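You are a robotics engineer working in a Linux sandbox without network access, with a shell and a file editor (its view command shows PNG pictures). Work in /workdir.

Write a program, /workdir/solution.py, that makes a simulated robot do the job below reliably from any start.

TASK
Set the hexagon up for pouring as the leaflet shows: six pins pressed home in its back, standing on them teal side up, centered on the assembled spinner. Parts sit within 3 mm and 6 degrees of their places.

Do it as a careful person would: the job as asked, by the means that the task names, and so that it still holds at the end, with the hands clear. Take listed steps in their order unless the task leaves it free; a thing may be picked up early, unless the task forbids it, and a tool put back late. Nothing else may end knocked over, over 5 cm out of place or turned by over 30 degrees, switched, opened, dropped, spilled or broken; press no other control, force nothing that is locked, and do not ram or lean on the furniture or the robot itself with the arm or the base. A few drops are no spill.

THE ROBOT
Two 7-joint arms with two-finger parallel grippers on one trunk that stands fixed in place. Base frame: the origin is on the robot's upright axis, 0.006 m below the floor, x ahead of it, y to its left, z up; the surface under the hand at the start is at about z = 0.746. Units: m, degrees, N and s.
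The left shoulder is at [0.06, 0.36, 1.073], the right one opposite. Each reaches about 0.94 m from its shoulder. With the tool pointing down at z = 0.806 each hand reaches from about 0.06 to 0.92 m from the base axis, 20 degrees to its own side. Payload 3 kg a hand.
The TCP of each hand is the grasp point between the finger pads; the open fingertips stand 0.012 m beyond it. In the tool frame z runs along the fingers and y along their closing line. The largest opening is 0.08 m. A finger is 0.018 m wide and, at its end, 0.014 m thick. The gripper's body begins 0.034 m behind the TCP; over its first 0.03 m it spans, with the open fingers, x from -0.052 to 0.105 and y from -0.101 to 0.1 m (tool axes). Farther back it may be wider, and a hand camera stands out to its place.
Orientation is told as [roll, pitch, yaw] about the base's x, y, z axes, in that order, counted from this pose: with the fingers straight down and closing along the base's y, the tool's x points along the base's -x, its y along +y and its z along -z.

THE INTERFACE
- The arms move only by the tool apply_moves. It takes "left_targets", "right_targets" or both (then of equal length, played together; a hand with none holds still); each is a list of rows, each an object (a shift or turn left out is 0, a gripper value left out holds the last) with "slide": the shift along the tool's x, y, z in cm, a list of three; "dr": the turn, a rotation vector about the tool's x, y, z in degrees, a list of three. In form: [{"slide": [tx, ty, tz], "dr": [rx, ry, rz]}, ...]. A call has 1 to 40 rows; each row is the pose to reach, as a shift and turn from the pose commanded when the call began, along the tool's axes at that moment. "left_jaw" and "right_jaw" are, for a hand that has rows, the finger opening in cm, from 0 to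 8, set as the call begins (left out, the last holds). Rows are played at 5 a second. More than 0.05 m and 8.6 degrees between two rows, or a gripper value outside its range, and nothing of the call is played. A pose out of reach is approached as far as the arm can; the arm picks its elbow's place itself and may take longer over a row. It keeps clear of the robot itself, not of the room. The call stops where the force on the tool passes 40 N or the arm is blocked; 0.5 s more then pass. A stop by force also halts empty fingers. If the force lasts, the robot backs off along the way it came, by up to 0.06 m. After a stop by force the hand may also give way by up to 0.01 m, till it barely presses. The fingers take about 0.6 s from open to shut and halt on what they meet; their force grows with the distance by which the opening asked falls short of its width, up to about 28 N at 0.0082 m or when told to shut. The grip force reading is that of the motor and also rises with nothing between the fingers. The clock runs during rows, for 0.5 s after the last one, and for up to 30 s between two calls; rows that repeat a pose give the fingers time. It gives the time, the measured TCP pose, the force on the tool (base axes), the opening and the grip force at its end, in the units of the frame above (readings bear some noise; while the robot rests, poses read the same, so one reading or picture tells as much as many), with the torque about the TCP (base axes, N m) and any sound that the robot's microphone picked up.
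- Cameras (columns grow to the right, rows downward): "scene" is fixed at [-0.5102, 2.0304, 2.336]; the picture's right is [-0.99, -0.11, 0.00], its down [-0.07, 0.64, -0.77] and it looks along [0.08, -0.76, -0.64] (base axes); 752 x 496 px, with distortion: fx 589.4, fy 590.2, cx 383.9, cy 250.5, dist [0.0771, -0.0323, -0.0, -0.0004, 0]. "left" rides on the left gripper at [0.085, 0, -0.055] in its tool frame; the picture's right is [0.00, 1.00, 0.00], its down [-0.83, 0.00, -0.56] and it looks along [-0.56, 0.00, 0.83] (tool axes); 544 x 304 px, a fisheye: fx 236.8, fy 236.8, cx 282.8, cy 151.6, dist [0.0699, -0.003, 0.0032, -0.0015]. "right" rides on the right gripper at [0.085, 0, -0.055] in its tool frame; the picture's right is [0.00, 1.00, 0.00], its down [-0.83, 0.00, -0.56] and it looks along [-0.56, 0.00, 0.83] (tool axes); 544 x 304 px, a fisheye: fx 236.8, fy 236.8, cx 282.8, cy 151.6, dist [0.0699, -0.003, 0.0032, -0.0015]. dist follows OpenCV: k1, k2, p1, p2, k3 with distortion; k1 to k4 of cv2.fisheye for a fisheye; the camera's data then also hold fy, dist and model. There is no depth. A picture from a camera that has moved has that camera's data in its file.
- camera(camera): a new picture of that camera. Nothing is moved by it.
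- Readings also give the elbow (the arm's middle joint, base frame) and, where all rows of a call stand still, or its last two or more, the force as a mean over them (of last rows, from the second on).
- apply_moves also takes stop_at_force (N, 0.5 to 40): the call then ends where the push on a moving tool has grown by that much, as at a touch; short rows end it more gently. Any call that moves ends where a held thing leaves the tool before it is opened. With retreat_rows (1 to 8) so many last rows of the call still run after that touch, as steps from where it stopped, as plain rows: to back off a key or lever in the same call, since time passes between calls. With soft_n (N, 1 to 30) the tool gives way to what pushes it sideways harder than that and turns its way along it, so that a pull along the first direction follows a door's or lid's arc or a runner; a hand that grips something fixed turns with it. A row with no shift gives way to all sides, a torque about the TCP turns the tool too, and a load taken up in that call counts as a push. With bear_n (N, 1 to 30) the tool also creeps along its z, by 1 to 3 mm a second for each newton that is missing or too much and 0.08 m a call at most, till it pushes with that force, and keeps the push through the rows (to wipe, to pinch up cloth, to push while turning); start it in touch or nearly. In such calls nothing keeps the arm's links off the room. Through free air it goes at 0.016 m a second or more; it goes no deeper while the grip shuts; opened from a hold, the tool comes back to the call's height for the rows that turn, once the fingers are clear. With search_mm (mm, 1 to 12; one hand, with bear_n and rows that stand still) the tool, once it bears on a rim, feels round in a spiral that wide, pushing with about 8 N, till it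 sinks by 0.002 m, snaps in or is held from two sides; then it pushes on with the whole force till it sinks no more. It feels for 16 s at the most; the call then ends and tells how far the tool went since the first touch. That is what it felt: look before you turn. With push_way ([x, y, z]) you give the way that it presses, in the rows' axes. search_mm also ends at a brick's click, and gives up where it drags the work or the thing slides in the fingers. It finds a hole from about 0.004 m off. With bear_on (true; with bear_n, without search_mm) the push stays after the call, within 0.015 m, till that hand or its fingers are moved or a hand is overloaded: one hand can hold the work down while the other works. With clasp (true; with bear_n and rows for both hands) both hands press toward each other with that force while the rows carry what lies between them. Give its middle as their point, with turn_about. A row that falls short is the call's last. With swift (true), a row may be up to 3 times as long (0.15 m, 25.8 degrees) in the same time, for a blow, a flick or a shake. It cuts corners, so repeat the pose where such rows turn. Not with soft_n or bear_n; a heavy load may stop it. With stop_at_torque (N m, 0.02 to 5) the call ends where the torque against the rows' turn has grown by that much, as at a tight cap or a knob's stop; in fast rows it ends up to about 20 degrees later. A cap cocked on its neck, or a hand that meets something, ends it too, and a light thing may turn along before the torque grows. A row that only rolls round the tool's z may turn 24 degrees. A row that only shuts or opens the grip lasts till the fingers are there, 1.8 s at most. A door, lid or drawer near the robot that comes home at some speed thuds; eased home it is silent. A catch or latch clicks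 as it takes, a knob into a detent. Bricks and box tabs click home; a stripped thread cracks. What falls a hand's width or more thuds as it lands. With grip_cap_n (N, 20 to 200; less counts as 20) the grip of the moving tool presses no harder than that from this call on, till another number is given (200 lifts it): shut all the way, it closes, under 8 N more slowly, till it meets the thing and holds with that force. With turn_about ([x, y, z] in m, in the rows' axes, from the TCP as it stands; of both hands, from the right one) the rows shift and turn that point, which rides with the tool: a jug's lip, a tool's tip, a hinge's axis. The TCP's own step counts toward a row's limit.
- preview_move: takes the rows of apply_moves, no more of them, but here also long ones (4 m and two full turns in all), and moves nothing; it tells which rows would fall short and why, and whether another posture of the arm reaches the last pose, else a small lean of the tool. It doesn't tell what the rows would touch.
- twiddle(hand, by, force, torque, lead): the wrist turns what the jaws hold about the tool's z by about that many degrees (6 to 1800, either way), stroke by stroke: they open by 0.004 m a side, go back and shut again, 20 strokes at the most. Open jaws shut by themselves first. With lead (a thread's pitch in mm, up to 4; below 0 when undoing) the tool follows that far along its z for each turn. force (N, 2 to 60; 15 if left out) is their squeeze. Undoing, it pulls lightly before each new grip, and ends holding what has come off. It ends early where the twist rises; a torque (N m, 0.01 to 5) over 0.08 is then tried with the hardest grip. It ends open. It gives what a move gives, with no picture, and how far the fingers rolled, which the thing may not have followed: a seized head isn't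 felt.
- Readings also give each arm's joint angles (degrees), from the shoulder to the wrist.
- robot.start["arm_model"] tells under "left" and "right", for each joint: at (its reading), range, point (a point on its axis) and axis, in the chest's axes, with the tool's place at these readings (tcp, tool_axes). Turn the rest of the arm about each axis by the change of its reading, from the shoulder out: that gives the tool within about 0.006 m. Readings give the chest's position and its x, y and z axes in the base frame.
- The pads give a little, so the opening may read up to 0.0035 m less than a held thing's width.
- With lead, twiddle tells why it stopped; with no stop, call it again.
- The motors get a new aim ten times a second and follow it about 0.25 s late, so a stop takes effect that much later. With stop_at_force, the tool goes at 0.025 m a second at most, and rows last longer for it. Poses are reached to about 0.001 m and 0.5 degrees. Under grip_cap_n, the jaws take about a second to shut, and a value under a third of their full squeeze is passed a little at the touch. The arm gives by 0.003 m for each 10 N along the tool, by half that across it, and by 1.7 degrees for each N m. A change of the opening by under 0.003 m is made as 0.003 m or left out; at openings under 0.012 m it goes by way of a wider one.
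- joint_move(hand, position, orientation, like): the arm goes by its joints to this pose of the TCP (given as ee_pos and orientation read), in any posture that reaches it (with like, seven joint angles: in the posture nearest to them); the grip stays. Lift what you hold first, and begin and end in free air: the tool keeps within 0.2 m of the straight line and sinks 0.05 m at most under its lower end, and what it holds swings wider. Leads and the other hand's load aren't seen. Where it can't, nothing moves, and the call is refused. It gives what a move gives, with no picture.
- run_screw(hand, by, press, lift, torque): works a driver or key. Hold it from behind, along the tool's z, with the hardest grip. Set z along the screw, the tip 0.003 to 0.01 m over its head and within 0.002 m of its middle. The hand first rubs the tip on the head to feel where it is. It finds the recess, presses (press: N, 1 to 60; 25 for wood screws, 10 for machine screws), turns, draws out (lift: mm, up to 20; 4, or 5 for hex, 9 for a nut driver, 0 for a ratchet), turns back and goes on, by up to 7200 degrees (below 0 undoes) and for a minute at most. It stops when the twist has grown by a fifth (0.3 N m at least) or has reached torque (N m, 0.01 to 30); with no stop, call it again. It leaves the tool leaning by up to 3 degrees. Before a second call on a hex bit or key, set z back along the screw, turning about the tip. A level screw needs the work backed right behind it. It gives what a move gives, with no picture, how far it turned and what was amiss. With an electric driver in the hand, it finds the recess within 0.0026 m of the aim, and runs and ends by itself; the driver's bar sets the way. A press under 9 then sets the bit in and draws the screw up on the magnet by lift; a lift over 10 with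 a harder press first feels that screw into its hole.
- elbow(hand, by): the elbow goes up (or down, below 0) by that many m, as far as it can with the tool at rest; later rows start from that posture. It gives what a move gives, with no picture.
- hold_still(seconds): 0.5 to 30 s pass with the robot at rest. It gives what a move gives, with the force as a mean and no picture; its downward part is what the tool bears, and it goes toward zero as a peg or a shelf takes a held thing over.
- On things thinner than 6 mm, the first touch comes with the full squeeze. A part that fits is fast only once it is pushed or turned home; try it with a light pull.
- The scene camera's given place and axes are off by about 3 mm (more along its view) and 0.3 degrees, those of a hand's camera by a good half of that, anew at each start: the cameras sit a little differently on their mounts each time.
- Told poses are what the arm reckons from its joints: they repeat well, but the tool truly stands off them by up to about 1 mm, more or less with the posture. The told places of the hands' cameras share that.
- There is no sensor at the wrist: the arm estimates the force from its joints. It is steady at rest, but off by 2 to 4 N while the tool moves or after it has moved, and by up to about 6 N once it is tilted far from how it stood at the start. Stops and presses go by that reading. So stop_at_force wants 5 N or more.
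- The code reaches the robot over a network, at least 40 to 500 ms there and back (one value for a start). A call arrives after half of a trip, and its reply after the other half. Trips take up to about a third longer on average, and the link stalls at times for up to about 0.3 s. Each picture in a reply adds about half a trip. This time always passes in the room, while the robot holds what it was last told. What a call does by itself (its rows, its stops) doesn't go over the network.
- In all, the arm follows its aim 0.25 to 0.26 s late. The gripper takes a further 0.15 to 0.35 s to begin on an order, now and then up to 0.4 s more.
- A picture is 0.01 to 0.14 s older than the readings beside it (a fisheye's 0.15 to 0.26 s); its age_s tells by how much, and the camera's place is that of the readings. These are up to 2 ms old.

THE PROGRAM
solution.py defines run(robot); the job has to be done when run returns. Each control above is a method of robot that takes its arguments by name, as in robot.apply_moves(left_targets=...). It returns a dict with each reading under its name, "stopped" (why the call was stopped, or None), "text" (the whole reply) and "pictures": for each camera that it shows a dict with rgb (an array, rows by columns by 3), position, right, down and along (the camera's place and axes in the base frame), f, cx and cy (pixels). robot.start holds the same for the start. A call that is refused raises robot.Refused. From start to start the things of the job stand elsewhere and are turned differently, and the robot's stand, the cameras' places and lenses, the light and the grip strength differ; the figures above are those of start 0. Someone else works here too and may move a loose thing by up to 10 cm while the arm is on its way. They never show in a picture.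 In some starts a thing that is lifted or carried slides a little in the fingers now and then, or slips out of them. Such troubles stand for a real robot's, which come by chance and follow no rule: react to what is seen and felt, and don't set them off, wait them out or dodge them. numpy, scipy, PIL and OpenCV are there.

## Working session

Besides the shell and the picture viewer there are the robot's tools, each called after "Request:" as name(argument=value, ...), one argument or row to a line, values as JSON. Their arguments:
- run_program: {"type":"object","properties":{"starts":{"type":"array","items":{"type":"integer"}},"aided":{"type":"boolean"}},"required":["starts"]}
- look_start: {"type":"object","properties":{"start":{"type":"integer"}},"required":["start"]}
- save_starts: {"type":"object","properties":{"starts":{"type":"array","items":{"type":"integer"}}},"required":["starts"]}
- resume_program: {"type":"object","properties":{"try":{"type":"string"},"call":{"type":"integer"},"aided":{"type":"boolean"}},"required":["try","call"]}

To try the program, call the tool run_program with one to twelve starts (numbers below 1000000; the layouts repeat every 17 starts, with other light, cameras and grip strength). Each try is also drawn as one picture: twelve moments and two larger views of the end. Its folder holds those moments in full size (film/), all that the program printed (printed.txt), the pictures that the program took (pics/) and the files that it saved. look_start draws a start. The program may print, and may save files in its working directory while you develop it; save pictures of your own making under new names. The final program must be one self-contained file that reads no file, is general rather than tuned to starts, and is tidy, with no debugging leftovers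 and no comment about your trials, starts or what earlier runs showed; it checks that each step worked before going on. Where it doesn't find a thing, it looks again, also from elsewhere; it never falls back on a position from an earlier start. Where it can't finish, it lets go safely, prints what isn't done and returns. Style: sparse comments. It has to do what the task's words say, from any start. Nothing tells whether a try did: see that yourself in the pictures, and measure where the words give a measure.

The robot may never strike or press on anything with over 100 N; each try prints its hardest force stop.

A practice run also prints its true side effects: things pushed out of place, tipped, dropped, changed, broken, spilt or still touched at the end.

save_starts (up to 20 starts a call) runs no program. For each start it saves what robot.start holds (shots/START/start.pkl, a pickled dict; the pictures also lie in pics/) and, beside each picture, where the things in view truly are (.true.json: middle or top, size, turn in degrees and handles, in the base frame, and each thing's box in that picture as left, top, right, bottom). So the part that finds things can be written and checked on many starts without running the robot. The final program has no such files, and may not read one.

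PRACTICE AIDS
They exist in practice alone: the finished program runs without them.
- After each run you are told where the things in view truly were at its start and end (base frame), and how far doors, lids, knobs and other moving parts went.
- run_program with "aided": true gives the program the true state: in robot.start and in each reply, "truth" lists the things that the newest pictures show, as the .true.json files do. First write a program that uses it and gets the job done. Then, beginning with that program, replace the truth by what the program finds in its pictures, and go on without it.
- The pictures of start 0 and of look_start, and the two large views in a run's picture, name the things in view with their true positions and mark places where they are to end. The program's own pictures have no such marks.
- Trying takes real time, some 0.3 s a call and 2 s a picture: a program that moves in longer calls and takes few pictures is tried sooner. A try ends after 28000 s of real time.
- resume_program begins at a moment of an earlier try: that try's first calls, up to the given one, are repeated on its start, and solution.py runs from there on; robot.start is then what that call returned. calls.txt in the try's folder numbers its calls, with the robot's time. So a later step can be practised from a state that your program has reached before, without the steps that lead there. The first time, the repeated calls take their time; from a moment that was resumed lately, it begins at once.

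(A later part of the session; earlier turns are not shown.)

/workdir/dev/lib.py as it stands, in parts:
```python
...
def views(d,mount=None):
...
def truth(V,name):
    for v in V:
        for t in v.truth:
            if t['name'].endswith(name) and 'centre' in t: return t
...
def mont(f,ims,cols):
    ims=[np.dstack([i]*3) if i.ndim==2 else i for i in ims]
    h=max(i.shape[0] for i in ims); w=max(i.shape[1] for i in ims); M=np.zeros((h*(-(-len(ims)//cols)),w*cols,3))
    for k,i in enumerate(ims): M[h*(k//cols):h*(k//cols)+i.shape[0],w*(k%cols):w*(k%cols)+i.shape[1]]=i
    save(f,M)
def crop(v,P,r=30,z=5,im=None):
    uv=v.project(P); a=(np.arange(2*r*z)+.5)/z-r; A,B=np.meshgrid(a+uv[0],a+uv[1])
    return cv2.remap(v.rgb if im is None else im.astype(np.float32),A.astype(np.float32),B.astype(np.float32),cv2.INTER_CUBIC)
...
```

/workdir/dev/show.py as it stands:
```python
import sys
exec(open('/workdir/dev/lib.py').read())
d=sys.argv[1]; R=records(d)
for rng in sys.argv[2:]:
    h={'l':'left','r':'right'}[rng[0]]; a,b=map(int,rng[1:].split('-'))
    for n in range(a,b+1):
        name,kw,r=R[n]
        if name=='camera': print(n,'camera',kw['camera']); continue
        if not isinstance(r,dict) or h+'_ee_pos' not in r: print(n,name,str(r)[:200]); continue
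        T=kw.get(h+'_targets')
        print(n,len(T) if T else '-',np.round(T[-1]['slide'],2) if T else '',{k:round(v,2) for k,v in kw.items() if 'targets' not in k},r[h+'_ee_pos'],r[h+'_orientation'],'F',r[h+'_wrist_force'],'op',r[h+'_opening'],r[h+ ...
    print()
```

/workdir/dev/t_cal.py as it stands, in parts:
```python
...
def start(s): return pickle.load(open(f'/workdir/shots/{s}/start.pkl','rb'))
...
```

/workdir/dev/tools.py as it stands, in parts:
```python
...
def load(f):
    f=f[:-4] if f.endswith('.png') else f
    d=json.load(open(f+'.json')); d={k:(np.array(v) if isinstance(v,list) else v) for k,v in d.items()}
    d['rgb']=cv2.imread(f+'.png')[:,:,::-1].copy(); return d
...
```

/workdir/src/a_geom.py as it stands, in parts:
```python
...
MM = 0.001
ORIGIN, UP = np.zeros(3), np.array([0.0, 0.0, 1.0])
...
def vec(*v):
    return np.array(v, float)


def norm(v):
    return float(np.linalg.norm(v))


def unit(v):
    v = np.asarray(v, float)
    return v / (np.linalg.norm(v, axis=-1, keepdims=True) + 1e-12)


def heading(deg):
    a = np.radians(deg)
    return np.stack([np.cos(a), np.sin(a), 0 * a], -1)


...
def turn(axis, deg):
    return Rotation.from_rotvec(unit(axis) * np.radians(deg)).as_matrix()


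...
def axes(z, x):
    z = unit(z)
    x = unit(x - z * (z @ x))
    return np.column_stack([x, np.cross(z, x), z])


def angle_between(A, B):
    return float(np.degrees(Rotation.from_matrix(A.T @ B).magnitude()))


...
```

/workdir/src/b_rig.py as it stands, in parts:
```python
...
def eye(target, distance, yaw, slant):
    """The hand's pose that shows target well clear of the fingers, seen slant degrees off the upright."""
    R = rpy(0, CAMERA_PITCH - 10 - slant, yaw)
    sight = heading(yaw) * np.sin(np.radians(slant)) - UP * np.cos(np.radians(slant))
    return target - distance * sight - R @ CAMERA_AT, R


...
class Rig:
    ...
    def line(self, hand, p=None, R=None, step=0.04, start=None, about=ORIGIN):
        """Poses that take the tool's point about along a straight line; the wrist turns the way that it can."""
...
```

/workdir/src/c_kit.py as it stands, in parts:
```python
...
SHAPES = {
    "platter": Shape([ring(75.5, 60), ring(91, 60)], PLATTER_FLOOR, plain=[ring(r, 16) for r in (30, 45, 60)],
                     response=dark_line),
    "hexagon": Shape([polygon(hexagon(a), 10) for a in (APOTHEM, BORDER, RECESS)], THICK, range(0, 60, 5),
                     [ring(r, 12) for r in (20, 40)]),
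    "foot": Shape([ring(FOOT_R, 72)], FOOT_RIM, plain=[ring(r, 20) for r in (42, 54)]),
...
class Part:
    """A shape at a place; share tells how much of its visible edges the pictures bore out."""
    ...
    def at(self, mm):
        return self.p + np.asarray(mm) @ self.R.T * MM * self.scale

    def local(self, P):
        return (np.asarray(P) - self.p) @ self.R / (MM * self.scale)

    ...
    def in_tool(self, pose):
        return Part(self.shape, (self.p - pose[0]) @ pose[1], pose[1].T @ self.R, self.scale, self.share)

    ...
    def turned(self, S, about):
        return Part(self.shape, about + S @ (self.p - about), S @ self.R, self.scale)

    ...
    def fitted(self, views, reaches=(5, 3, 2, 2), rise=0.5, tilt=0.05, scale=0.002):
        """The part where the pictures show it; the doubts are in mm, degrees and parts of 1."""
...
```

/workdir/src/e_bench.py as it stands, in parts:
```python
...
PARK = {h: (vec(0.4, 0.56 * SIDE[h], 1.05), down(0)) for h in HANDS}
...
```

```bash
cd /workdir; for s in 0 24; do echo == $s; cut -c1-200 runs/019_start$s/log.txt; done
```

```text
== 0
[26 51s] survey 0.7532943688581271 1.001559772285809
[26 51s] CHECKPOINT survey
[37 80s] last look disc [ 0.  -0.1  0.6] 0.94
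[40 85s] gripped 0.0265
[42 88s] in hand [ 0.1 -0.   0.8] 0.6 0.81 0.0265
[43 92s] offset (0, 0)
[46 94s] in hand [0.1 0.  0.1] 0.7 0.91 0.0265
[49 99s]    stopped: stopped in row 7 (left hand): the force on the tool changed by as much as was asked; the commanded pose now lies on the row's line, as far along as th
[49 99s] lowered, short 1.8 [ 1.2 -0.1 -2.9]
[50 99s] in hand [0.1 0.2 0.1] 0.2 0.83 0.0265
[50 99s] now [0.1 0.2 1.3] 0.2
[50 99s]    TRUTH disc [0.563, 0.016, 0.798] 82.0 0 [0.777, 0.819]
[50 99s]    TRUTH foot [0.563, 0.016, 0.774] -97.0 0 [0.754, 0.795]
[50 99s] offset (1.5, 0)
[53 102s] in hand [-0.3 -0.4 -0.2] 0.3 0.9 0.0265
[56 106s]    stopped: stopped in row 7 (left hand): the force on the tool changed by as much as was asked; the commanded pose now lies on the row's line, as far along as th
[56 106s] lowered, short 1.9 [-0.9 -0.8 -2.6]
[57 106s] in hand [-0.1  0.4  0.5] 0.4 0.91 0.0265
[57 106s] now [0.2 0.3 1.5] 0.4
[57 106s]    TRUTH disc [0.563, 0.016, 0.798] 82.0 1 [0.777, 0.82]
[57 106s]    TRUTH foot [0.563, 0.016, 0.774] -97.0 0 [0.754, 0.795]
[57 106s] offset (0, 3)
[60 109s] in hand [ 0.1 -0.1 -0. ] 0.4 0.9 0.0265
[63 112s]    stopped: stopped in row 3 (left hand): the force on the tool changed by as much as was asked; the commanded pose now lies on the row's line, as far along as th
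[63 112s] lowered, short 19.1 [ 0.8 -2.1 -3.6]
[64 112s] in hand [ 0.2  0.3 -0.2] 0.3 0.86 0.0265
[64 112s] now [-0.2  3.  18.4] 0.3
[64 112s]    TRUTH disc [0.563, 0.019, 0.816] 82.0 1 [0.794, 0.837]
[64 112s]    TRUTH foot [0.563, 0.016, 0.774] -97.0 0 [0.754, 0.795]
[64 112s] offset (-4.5, 0)
[67 115s] in hand [-0.1 -0.4 -0. ] 0.3 0.91 0.0265
[70 119s]    stopped: stopped in row 3 (left hand): the force on the tool changed by as much as was asked; the commanded pose now lies on the row's line, as far along as th
[70 119s] lowered, short 18.6 [ 1.  -0.8 -2.7]
[71 119s] in hand [-0.1  0.1  0.5] 0.3 0.9 0.0265
[71 119s] now [-5.1 -0.8 18.6] 0.3
[71 119s]    TRUTH disc [0.558, 0.015, 0.816] 82.0 0 [0.794, 0.837]
[71 119s]    TRUTH foot [0.563, 0.016, 0.774] -97.0 0 [0.754, 0.795]
[71 119s] offset (0, 0)
[74 122s] in hand [0.2 0.2 0. ] 0.4 0.86 0.0265
[77 126s]    stopped: stopped in row 7 (left hand): the force on the tool changed by as much as was asked; the commanded pose now lies on the row's line, as far along as th
[77 126s] lowered, short 2.1 [ 0.1  0.5 -1.5]
[78 126s] in hand [0.1 0.1 0. ] 0.3 0.9 0.0265
[78 126s] now [0.5 0.3 1.6] 0.3
[78 126s]    TRUTH disc [0.563, 0.016, 0.799] 82.0 1 [0.777, 0.82]
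[78 126s]    TRUTH foot [0.563, 0.016, 0.774] -97.0 0 [0.754, 0.795]
[85 138s] seated? disc -0.6 1.0 [ 0.3 -0.4 40. ] 1.0
[85 138s] foot [0.5624 0.0162 0.7604]
[85 138s]    TRUTH foot [0.563, 0.016, 0.774] -97.0 0 [0.754, 0.795]
[85 138s] disc [0.5627 0.0159 0.8004]
[85 138s]    TRUTH disc [0.563, 0.016, 0.798] 82.0 0 [0.777, 0.819]
[85 138s] platter [0.599  0.3132 0.7723]
[85 138s]    TRUTH platter [0.599, 0.313, 0.775] -97.0 0 [0.77, 0.781]
[85 138s] CHECKPOINT mount_disc
[95 160s] last look platter [ 0.8 -0.2  0.5] 0.96
[98 166s] gripped 0.0039
[100 170s] in hand [-1.6 -1.2 16.2] 9.4 1.0 0.0039
[101 172s]    stopped: stopped in row 7 (left hand): the held thing left the tool; the commanded pose is now the measured one
[101 172s] Traceback (most recent call last):
  File "solution.py", line 1565, in run
    step(bench);
    ~~~~^^^^^^^
  File "solution.py", line 1512, in mount_platter
    mount(bench, "platter", "disc", rim_grips, 0.02, (0.0015, 0.013))
    ~~~~~^^^^^^^^^^^^^^^^^^^^^^^^^^^^^^^^^^^^^^^^^^^^^^^^^^^^^^^^^^^^
  File "solution.py", line 1495, in mount
    bench.go(hand, [placing(held, bench.rig.aim[hand][1], at_height(part.p, high)), placing(held, R, at_height(target, high))],
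    ~~~~~~~~^^^^^^^^^^^^^^^^^^^^^^^^^^^^^^^^^^^^^^^^^^^^^^^^^^^^^^^^^^^^^^^^^^^^^^^^^^^^^^^^^^^^^^^^^^^^^^^^^^^^^^^^^^^^^^^^^^^
             step=0.015, about=held.p, rest=0)
             ^^^^^^^^^^^^^^^^^^^^^^^^^^^^^^^^^
  File "solution.py", line 802, in go
    raise Trouble(f"the {hand} hand was stopped: {stopped}")
<run_path>.Trouble: the left hand was stopped: stopped in row 7 (left hand): the held thing left the tool; the commanded pose is now the measured one

== 24
[26 54s] survey 0.7452674002538404 1.0332013572603918
[26 54s] CHECKPOINT survey
[37 84s] last look disc [0.  0.1 0.6] 0.87
[41 92s] gripped 0.0273
[43 94s] in hand [ 0.6 -0.1  0.9] 0.3 0.88 0.0273
[44 98s] offset (0, 0)
[47 101s] in hand [0.1 0.2 0.1] 0.2 0.78 0.0273
[49 105s]    stopped: stopped in row 7 (left hand): the force on the tool changed by as much as was asked; the commanded pose now lies on the row's line, as far along as th
[49 105s] lowered, short 1.9 [ 0.1  0.5 -0.8]
[50 105s] in hand [-0.1  0.2 -0.1] 0.3 0.83 0.0273
[50 105s] now [-0.   0.1  1.3] 0.3
[50 105s]    TRUTH disc [0.618, 0.035, 0.792] -75.0 0 [0.77, 0.813]
[50 105s]    TRUTH foot [0.618, 0.035, 0.767] -85.0 0 [0.746, 0.788]
[50 105s] offset (1.5, 0)
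[52 107s] in hand [-0.2 -0.1  0.4] 0.2 0.83 0.0273
[55 112s]    stopped: stopped in row 7 (left hand): the force on the tool changed by as much as was asked; the commanded pose now lies on the row's line, as far along as th
[55 112s] lowered, short 3.2 [-1.1  1.6 -1.9]
[56 112s] in hand [0.2 0.2 0.5] 2.8 0.88 0.0273
[56 112s] now [ 0.7 -0.4  3. ] 2.8
[56 112s]    TRUTH disc [0.618, 0.035, 0.793] -73.0 3 [0.769, 0.817]
[56 112s]    TRUTH foot [0.618, 0.035, 0.767] -85.0 0 [0.746, 0.788]
[56 112s] offset (0, 3)
[59 115s] in hand [-0.3 -0.2 -0.8] 0.6 0.88 0.0273
[62 119s]    stopped: stopped in row 3 (left hand): the force on the tool changed by as much as was asked; the commanded pose now lies on the row's line, as far along as th
[62 119s] lowered, short 19.5 [ 0.1 -0.2 -1.4]
[63 119s] in hand [0.2 0.1 0.3] 0.2 0.9 0.0273
[63 119s] now [ 0.4  3.  19.4] 0.2
[63 119s]    TRUTH disc [0.618, 0.038, 0.81] -74.0 0 [0.788, 0.832]
[63 119s]    TRUTH foot [0.618, 0.035, 0.767] -85.0 0 [0.746, 0.788]
[63 119s] offset (-4.5, 0)
[66 122s] in hand [-0.3 -0.3  0. ] 0.2 0.84 0.0273
[69 127s]    stopped: stopped in row 3 (left hand): the force on the tool changed by as much as was asked; the commanded pose now lies on the row's line, as far along as th
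[69 127s] lowered, short 19.4 [ 0.3 -0.5 -0.7]
[70 127s] in hand [-0.1 -0.4  0.4] 0.6 0.9 0.0273
[70 127s] now [-4.8 -1.2 19.3] 0.6
[70 127s]    TRUTH disc [0.613, 0.034, 0.81] -74.0 1 [0.787, 0.832]
[70 127s]    TRUTH foot [0.618, 0.035, 0.767] -85.0 0 [0.746, 0.788]
[70 127s] offset (0, 0)
[73 130s] in hand [ 0.   0.5 -0.6] 0.2 0.84 0.0273
[76 135s]    stopped: stopped in row 7 (left hand): the force on the tool changed by as much as was asked; the commanded pose now lies on the row's line, as far along as th
[76 135s] lowered, short 1.9 [ 0.7 -0.1 -0.8]
[77 135s] in hand [0.3 0.3 0.4] 0.9 0.86 0.0273
[77 135s] now [ 0.4 -0.3  1.7] 0.9
[77 135s]    TRUTH disc [0.618, 0.035, 0.792] -74.0 1 [0.77, 0.814]
[77 135s]    TRUTH foot [0.618, 0.035, 0.767] -85.0 0 [0.746, 0.788]
[84 148s] seated? disc -0.6 0.6 [ 0.2 -0.3 41.3] 1.0
[84 148s] foot [0.6176 0.0353 0.7526]
[84 148s]    TRUTH foot [0.618, 0.035, 0.767] -85.0 0 [0.746, 0.788]
[84 148s] disc [0.6178 0.035  0.7939]
[84 148s]    TRUTH disc [0.618, 0.035, 0.792] -73.0 0 [0.77, 0.813]
[84 148s] platter [0.5935 0.3429 0.7649]
[84 148s]    TRUTH platter [0.593, 0.343, 0.768] -85.0 0 [0.762, 0.774]
[84 148s] CHECKPOINT mount_disc
[94 172s] last look platter [1.1 0.3 0.5] 0.99
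[98 179s] gripped 0.0036
[100 183s] in hand [-1.8  4.4 21.2] 12.6 1.0 0.0036
[101 190s] offset (0, 0)
[104 193s] in hand [0.2 0.3 2.1] 1.5 1.0 0.0034
[107 196s] in hand [-0.2  0.1  0.3] 0.3 1.0 0.0033
[110 200s] lowered, short 0.2 [ 0.3 -1.2 -1.4]
[111 200s] in hand [ 0.2 -0.1  5.4] 3.3 1.0 0.003
[111 200s] now [ 0.2 -0.3  5.9] 3.3
[111 200s]    TRUTH platter [0.617, 0.035, 0.807] -84.0 3 [0.795, 0.82]
[111 200s]    TRUTH disc [0.618, 0.035, 0.792] -73.0 0 [0.77, 0.813]
[111 200s] offset (1.5, 0)
[114 204s] in hand [-0.2 -0.1 -0.2] 0.2 1.0 0.003
[117 209s] lowered, short 1.5 [-0.7  0.2  1.5]
[118 209s] in hand [-0.6 -0.6 15. ] 7.9 1.0 0.0023
[118 209s] now [ 1.3 -0.8 16.3] 7.9
[118 209s]    TRUTH platter [0.618, 0.034, 0.818] -84.0 8 [0.795, 0.841]
[118 209s]    TRUTH disc [0.618, 0.035, 0.792] -73.0 0 [0.77, 0.813]
[118 209s] offset (0, 3)
[120 211s] in hand [ 0.1  0.6 -4.5] 2.4 1.0 0.0023
[123 214s] in hand [-0.1  0.2 -0.7] 0.2 1.0 0.0024
[126 219s] lowered, short 1.0 [ 0.7 -2.4  0.3]
[127 219s] in hand [-0.3 -0.7  3. ] 1.5 1.0 0.0023
[127 219s] now [0.4 1.3 2.9] 1.5
[127 219s]    TRUTH platter [0.618, 0.036, 0.805] -84.0 1 [0.796, 0.814]
[127 219s]    TRUTH disc [0.618, 0.036, 0.792] -73.0 0 [0.77, 0.813]
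[127 219s] offset (-4.5, 0)
[130 222s] in hand [ -0.6   0.5 -10.6] 5.1 1.0 0.0027
[133 226s] in hand [ 0.   0.3 -0.9] 0.1 1.0 0.0027
[136 231s] lowered, short 0.9 [-2.2 -2.5  1.5]
[137 231s] in hand [-0.3 -0.5 13.7] 7.6 1.0 0.0022
[137 231s] now [-4.4  0.3 15.4] 7.6
[137 231s]    TRUTH platter [0.612, 0.035, 0.817] -83.0 7 [0.795, 0.84]
[137 231s]    TRUTH disc [0.618, 0.035, 0.792] -74.0 0 [0.77, 0.813]
[137 231s] offset (0, 0)
[140 234s] in hand [-0.5  0.3 -5.9] 2.7 1.0 0.0023
[143 238s] in hand [-0.2  0.2 -0.4] 0.1 1.0 0.0024
[146 242s] lowered, short 0.7 [-0.8  0.1 -0.1]
[147 242s] in hand [ 0.  -0.   0.3] 0.0 1.0 0.0024
[147 242s] now [0.3 0.2 0.2] 0.0
[147 242s]    TRUTH platter [0.617, 0.035, 0.802] -83.0 0 [0.796, 0.809]
[147 242s]    TRUTH disc [0.618, 0.035, 0.792] -74.0 0 [0.77, 0.813]
[154 257s] seated? platter -1.1 0.1 [-0.5 -0.1 46.4] 1.0
[154 257s] foot [0.6176 0.0353 0.7526]
[154 257s]    TRUTH foot [0.618, 0.035, 0.767] -85.0 0 [0.746, 0.788]
[154 257s] disc [0.6175 0.0353 0.794 ]
[154 257s]    TRUTH disc [0.618, 0.035, 0.792] -74.0 0 [0.77, 0.813]
[154 257s] platter [0.6171 0.0352 0.799 ]
[154 257s]    TRUTH platter [0.617, 0.035, 0.802] -83.0 0 [0.796, 0.808]
[154 257s] CHECKPOINT mount_platter
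```

```bash
cd /workdir && cat > dev/v1.py <<'E'
exec(open('/workdir/dev/lib.py').read())
ims=[]
for d in sys.argv[1:]:
    st=pickle.load(open(d+'/state_survey.pkl','rb')); V=[v for v in views(d,st['mount']) if v.opening<0.012]
    for v in V:
        t=truth([v],'platter')
        if t is None: continue
        best=None
        for a in range(-15,16,5):
            P=Part(SHAPES['platter'],vec(*t['centre'])-0.003*UP,np.eye(3),st['scale']); P=P.turned(turn(v.tool[1][:,0],a),P.p).fitted([v],(8,6,4,3,2),rise=4,tilt=4)
            if best is None or P.share>best.share: best=P
        h=best.in_tool(v.tool); o=unit(best.local(v.tool[0])*vec(1,1,0))
        print(d[-7:],v.n,'op',v.opening,'inner top',np.round(h.at(o*107+7*UP)/MM,1),'outer bottom',np.round(h.at(o*111-5*UP)/MM,1),'rel roll',round(np.degrees(np.arcsin(h.R[1,2])),1),'pitch',round(np.degrees(np.arcsin(h.R[0,2])),1),'cx',round(h.p[0]/MM,1))
    ims+= [crop(V[0],V[0].tool[0]+V[0].tool[1][:,2]*0.006,50,5)]
mont('m.png',ims,2)
E
python3 dev/v1.py runs/019_start0 runs/019_start24; python3 dev/show.py runs/019_start0 l94-101 | cut -c1-220
```

```text
_start0 100 op 0.0039 inner top [-0.1  3.1  5.5] outer bottom [-0.  -3.9 16. ] rel roll 15.5 pitch -0.0 cx -1.6
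start24 100 op 0.0036 inner top [-0.1  3.2  5. ] outer bottom [-1.  -3.6 16.1] rel roll 12.9 pitch 3.4 cx 4.3
start24 104 op 0.0034 inner top [-0.1  3.1  5.7] outer bottom [-1.  -3.4 17. ] rel roll 11.5 pitch 3.3 cx 4.7
start24 107 op 0.0033 inner top [-0.1  3.   5.4] outer bottom [-1.  -3.6 16.7] rel roll 11.5 pitch 3.3 cx 4.8
start24 111 op 0.003 inner top [-0.1  2.9  5.5] outer bottom [-1.  -3.  17.1] rel roll 8.6 pitch 3.3 cx 5.1
start24 114 op 0.003 inner top [-0.1  2.7  5.8] outer bottom [-1.1 -3.2 17.4] rel roll 8.6 pitch 3.3 cx 4.9
start24 118 op 0.0023 inner top [-0.2  2.1  5.5] outer bottom [-1.1 -2.2 17.8] rel roll 0.9 pitch 3.1 cx 5.2
start24 120 op 0.0023 inner top [-0.1  2.7  5.5] outer bottom [-1.  -2.2 17.6] rel roll 3.3 pitch 3.0 cx 5.5
start24 123 op 0.0024 inner top [-0.1  2.5  5.7] outer bottom [-1.  -2.4 17.8] rel roll 3.5 pitch 3.1 cx 5.6
start24 127 op 0.0023 inner top [-0.2  2.   5.7] outer bottom [-1.1 -2.5 17.9] rel roll 2.0 pitch 3.1 cx 5.1
start24 130 op 0.0027 inner top [-0.1  2.6  6.2] outer bottom [-1.  -3.1 18. ] rel roll 7.2 pitch 3.0 cx 5.1
start24 133 op 0.0027 inner top [-0.2  2.6  6.5] outer bottom [-1.  -3.1 18.2] rel roll 7.5 pitch 3.1 cx 5.3
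start24 137 op 0.0022 inner top [-0.2  2.4  6. ] outer bottom [-1.1 -1.9 18.3] rel roll 0.6 pitch 3.0 cx 5.5
start24 140 op 0.0023 inner top [-0.2  2.4  6.3] outer bottom [-1.1 -2.5 18.4] rel roll 3.6 pitch 3.1 cx 5.5
start24 143 op 0.0024 inner top [-0.2  2.3  6.2] outer bottom [-1.1 -2.7 18.3] rel roll 3.8 pitch 3.1 cx 5.6
start24 147 op 0.0024 inner top [-0.2  2.3  6. ] outer bottom [-1.1 -2.7 18.1] rel roll 3.8 pitch 3.1 cx 5.6
94 17 [ 9.29 -7.29 13.9 ] {'left_jaw': 2.0} [0.4859, 0.3132, 0.8182] [25.0, -0.2, -89.8] F [-0.1, -0.9, -1.8] op 0.0199 0.1  
95 camera left
96 4 [ 0.   -0.85  1.81] {} [0.4855, 0.3133, 0.7985] [25.1, -0.2, -89.7] F [-0.2, -2.7, -0.1] op 0.0199 0.0  
97 6 [ 0.   -0.68  1.45] {'stop_at_force': 8} [0.4853, 0.3133, 0.783] [25.1, -0.2, -89.8] F [0.1, -2.2, 0.3] op 0.0199 0.1  
98 5 [0. 0. 0.] {'left_jaw': 0.0} [0.4851, 0.3136, 0.782] [24.7, -0.2, -90.1] F [0.6, -1.8, 0.2] op 0.0039 27.7  
99 13 [-0.    3.12 -6.7 ] {} [0.4855, 0.3136, 0.8561] [24.9, -0.1, -90.1] F [0.8, 0.2, -3.4] op 0.0039 28.6  
100 camera left
101 25 [-29.52  -3.09  -1.56] {} [0.4842, 0.2864, 0.8585] [15.4, 0.0, -89.9] F [0.0, 0.6, -1.6] op 0.0 21.6 stopped in row 7 (left hand): the held thing left the tool; the commanded pose is now the  
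```

View /workdir/m.png

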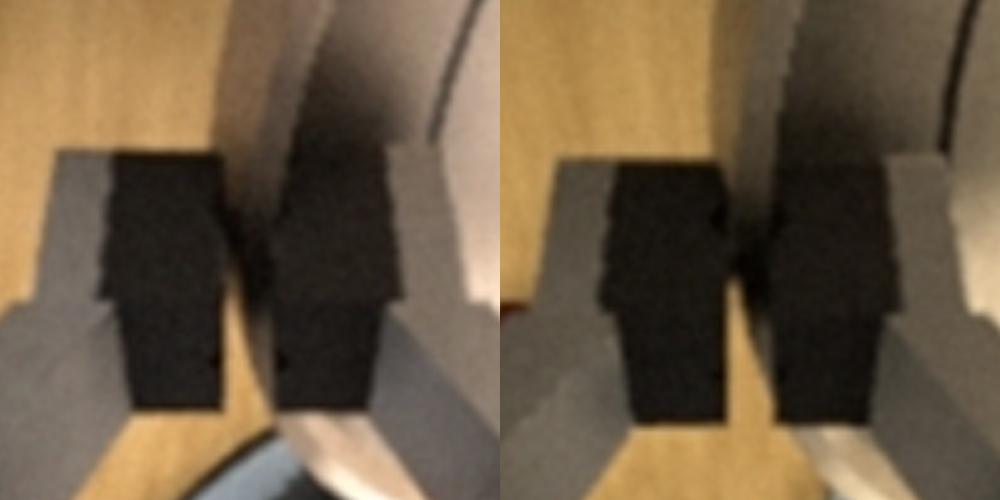

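```bash
cd /workdir && cat > dev/ik.py <<'E'
exec(open('/workdir/dev/lib.py').read())
S=pickle.load(open('/workdir/shots/0/start.pkl','rb')); AM=S['arm_model']; CH=vec(0,0,1.073)
def fk(h,q):
    m=AM[h]; R=np.eye(3); t=np.zeros(3); ax=[]; pt=[]
    for i in range(7):
        a=R@vec(*m['axis'][i]); p=R@vec(*m['point'][i])+t; ax.append(a); pt.append(p+CH)
        Q=turn(a,q[i]-m['at'][i]); R=Q@R; t=Q@(t-p)+p
    return R@vec(*m['tcp'])+t+CH, R@np.array(m['tool_axes']).T, np.array(ax), np.array(pt)
def ik(h,q,p,R,it=12):
    lo,hi=np.array(AM[h]['range']).T; mid=(lo+hi)/2; q=np.array(q,float)
    for _ in range(it):
        P,Q,ax,pt=fk(h,q); e=np.r_[p-P,0.3*Rotation.from_matrix(R@Q.T).as_rotvec()]
        J=np.vstack([np.cross(ax,P-pt).T,0.3*ax.T]); Ji=J.T@np.linalg.inv(J@J.T+1e-4*np.eye(6))
        g=-((q-mid)/(hi-lo)*2)**7*0.03; g[[0,2]]-=0.0001*q[[0,2]]
        q=np.clip(q+np.degrees(Ji@e+(np.eye(7)-Ji@J)@g),lo,hi)
    P,Q,_,pt=fk(h,q); return q,norm(p-P)*1000+angle_between(R,Q),pt[3]
class G(Rig):
    def __init__(s): s.aim=dict(PARK)
Q0={'left':[-5,-25,-15,148,-6,57,-25],'right':[-30,-26,0,149,0,57,-29]}
def trace(h,poses):
    g=G(); q=ik(h,Q0[h],*PARK[h],60)[0]; out=[]; lo,hi=np.array(AM[h]['range']).T; worst=99; err=0
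    for pose in poses:
        for p,R in g.line(h,*pose): q,e,el=ik(h,q,p,R,6); worst=min(worst,np.minimum(q-lo,hi-q).min()); err=max(err,e)
        g.aim[h]=pose; out.append(np.round(q).astype(int).tolist())
    return round(worst),round(err,1),out
if __name__=='__main__':
    print(AM['right']['range'],AM['right']['axis'][6])
    for c in (vec(0.5,0,0.95),vec(0.55,0,0.95)):
      for phi in (-90,-70):
        for beta in (0,30,45,60):
            way=heading(phi); fwd=heading(phi+90); T=turn(way,beta)
            L=T@axes(way,fwd); Lf=axes(way,-fwd); pl=c-0.083*way
            print(c,phi,beta,'L',trace('left',[(pl,L),(pl,Lf)]))
            for s in (1,-1): print('      R',s,trace('right',[(c+0.072*way,axes(-UP,-s*fwd)),(c+0.072*way,T@axes(-UP,-s*fwd))]))
E
python3 dev/ik.py
```

```text
[[-164.0, 164.0], [-99.0, 99.0], [-164.0, 164.0], [6.0, 174.0], [-164.0, 164.0], [-33.0, 179.0], [-209.0, 119.0]] [0.0008, -0.0008, -1.0]
[0.5  0.   0.95] -90 0 L (0, 36.2, [[32, 20, -23, 138, 103, 92, -209], [23, 19, -14, 138, 101, 90, -66]])
      R 1 (20, 0.0, [[3, 7, 31, 131, -5, 44, 37], [3, 7, 30, 131, -5, 44, 37]])
      R -1 (20, 0.0, [[23, 6, 11, 131, -2, 43, -146], [22, 6, 11, 131, -2, 43, -146]])
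[0.5  0.   0.95] -90 30 L (0, 65.1, [[50, 24, -41, 138, 107, 99, -209], [52, 25, -43, 138, 108, 100, -63]])
      R 1 (20, 0.0, [[3, 7, 31, 131, -5, 44, 37], [8, 2, 23, 142, -59, 19, 85]])
      R -1 (20, 0.0, [[23, 6, 11, 131, -2, 43, -146], [24, 2, 8, 142, -58, 18, -96]])
[0.5  0.   0.95] -90 45 L (0, 94.7, [[68, 33, -59, 139, 114, 109, -209], [52, 25, -43, 138, 108, 100, -63]])
      R 1 (0, 3.0, [[3, 7, 31, 131, -5, 44, 37], [11, 2, 23, 141, -97, 24, 119]])
      R -1 (20, 0.0, [[23, 6, 11, 131, -2, 43, -146], [25, 2, 8, 141, -97, 23, -58]])
[0.5  0.   0.95] -90 60 L (24, 0.0, [[8, 18, 2, 137, 99, 85, 54], [7, 18, 2, 137, 99, 85, -66]])
      R 1 (0, 24.9, [[3, 7, 31, 131, -5, 44, 37], [11, 2, 28, 144, -117, 38, 119]])
      R -1 (20, 0.0, [[23, 6, 11, 131, -2, 43, -146], [28, 2, 11, 143, -117, 38, -36]])
[0.5  0.   0.95] -70 0 L (0, 36.0, [[103, 50, -76, 157, 155, 110, -209], [50, 11, -33, 153, 128, 83, -72]])
      R 1 (21, 0.0, [[6, 10, 27, 126, -7, 45, 17], [6, 10, 27, 126, -7, 45, 17]])
      R -1 (21, 0.0, [[22, 9, 11, 126, -2, 45, -166], [21, 9, 11, 126, -3, 45, -166]])
[0.5  0.   0.95] -70 30 L (0, 24.0, [[110, -99, -115, 156, -32, -19, -204], [107, -99, -109, 158, -4, -17, -19]])
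      R 1 (21, 0.0, [[6, 10, 27, 126, -7, 45, 17], [13, 6, 13, 141, -51, 6, 56]])
      R -1 (21, 0.0, [[22, 9, 11, 126, -2, 45, -166], [26, 5, 1, 142, -47, 5, -127]])
[0.5  0.   0.95] -70 45 L (0, 19.9, [[112, -95, -118, 154, -48, -21, -204], [107, -99, -109, 158, -5, -17, -19]])
      R 1 (0, 11.4, [[6, 10, 27, 126, -7, 45, 17], [13, 8, 14, 132, -126, 8, 119]])
      R -1 (21, 0.0, [[22, 9, 11, 126, -2, 45, -166], [34, 8, -7, 131, -130, 6, -45]])
[0.5  0.   0.95] -70 60 L (0, 19.6, [[116, -90, -121, 151, -61, -25, -204], [107, -99, -109, 158, -5, -17, -19]])
      R 1 (0, 30.2, [[6, 10, 27, 126, -7, 45, 17], [-49, 21, 80, 141, -145, 35, 119]])
      R -1 (11, 0.0, [[22, 9, 11, 126, -2, 45, -166], [32, 5, 1, 138, -153, 24, -19]])
[0.55 0.   0.95] -90 0 L (0, 32.7, [[26, 25, -18, 129, 102, 92, -209], [19, 24, -11, 129, 100, 89, -62]])
      R 1 (22, 0.0, [[4, 14, 27, 122, -8, 46, 36], [5, 13, 26, 122, -8, 46, 36]])
      R -1 (22, 0.0, [[18, 12, 12, 122, -4, 46, -147], [18, 12, 12, 122, -4, 46, -147]])
[0.55 0.   0.95] -90 30 L (0, 61.8, [[41, 28, -33, 129, 106, 98, -209], [45, 29, -37, 129, 108, 100, -60]])
      R 1 (22, 0.0, [[4, 14, 27, 122, -8, 46, 36], [15, 8, 13, 135, -57, 19, 80]])
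      R -1 (22, 0.0, [[18, 12, 12, 122, -4, 46, -147], [26, 8, 2, 135, -54, 17, -102]])
[0.55 0.   0.95] -90 45 L (0, 84.5, [[47, 30, -40, 129, 108, 101, -209], [45, 29, -38, 129, 108, 100, -60]])
      R 1 (1, 0.0, [[4, 14, 27, 122, -8, 46, 36], [21, 8, 9, 134, -97, 22, 118]])
      R -1 (22, 0.0, [[18, 12, 12, 122, -4, 46, -147], [31, 8, -2, 134, -96, 20, -61]])
[0.55 0.   0.95] -90 60 L (26, 0.0, [[6, 24, 3, 128, 97, 85, 57], [6, 24, 3, 128, 97, 85, -63]])
      R 1 (0, 22.8, [[4, 14, 27, 122, -8, 46, 36], [13, 8, 22, 136, -120, 37, 119]])
      R -1 (22, 0.0, [[18, 12, 12, 122, -4, 46, -147], [33, 8, 1, 136, -120, 34, -37]])
[0.55 0.   0.95] -70 0 L (0, 30.1, [[95, 55, -74, 149, 156, 111, -209], [43, 16, -28, 145, 126, 83, -69]])
      R 1 (23, 0.0, [[7, 17, 24, 117, -9, 48, 16], [7, 17, 23, 117, -9, 48, 16]])
      R -1 (23, 0.0, [[17, 16, 13, 117, -5, 48, -167], [17, 16, 13, 117, -5, 48, -167]])
[0.55 0.   0.95] -70 30 L (0, 98.5, [[106, 79, -74, 153, 164, 113, -209], [42, 16, -27, 145, 126, 83, -69]])
      R 1 (23, 0.0, [[7, 17, 24, 117, -9, 48, 16], [17, 11, 8, 134, -41, 6, 44]])
      R -1 (23, 0.0, [[17, 16, 13, 117, -5, 48, -167], [26, 11, 0, 135, -35, 5, -140]])
[0.55 0.   0.95] -70 45 L (0, 145.2, [[111, 86, -73, 155, 164, 108, -209], [43, 16, -27, 145, 126, 83, -69]])
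      R 1 (0, 7.6, [[7, 17, 24, 117, -9, 48, 16], [18, 14, 5, 124, -125, 4, 119]])
      R -1 (23, 0.0, [[17, 16, 13, 117, -5, 48, -167], [35, 14, -11, 122, -131, 1, -44]])
[0.55 0.   0.95] -70 60 L (0, 197.7, [[119, 94, -70, 159, 164, 100, -209], [43, 16, -28, 145, 126, 83, -69]])
      R 1 (0, 15.8, [[7, 17, 24, 117, -9, 48, 16], [-47, 38, 75, 134, -145, 38, 119]])
      R -1 (8, 0.0, [[17, 16, 13, 117, -5, 48, -167], [22, 11, 7, 129, -156, 22, -19]])
```

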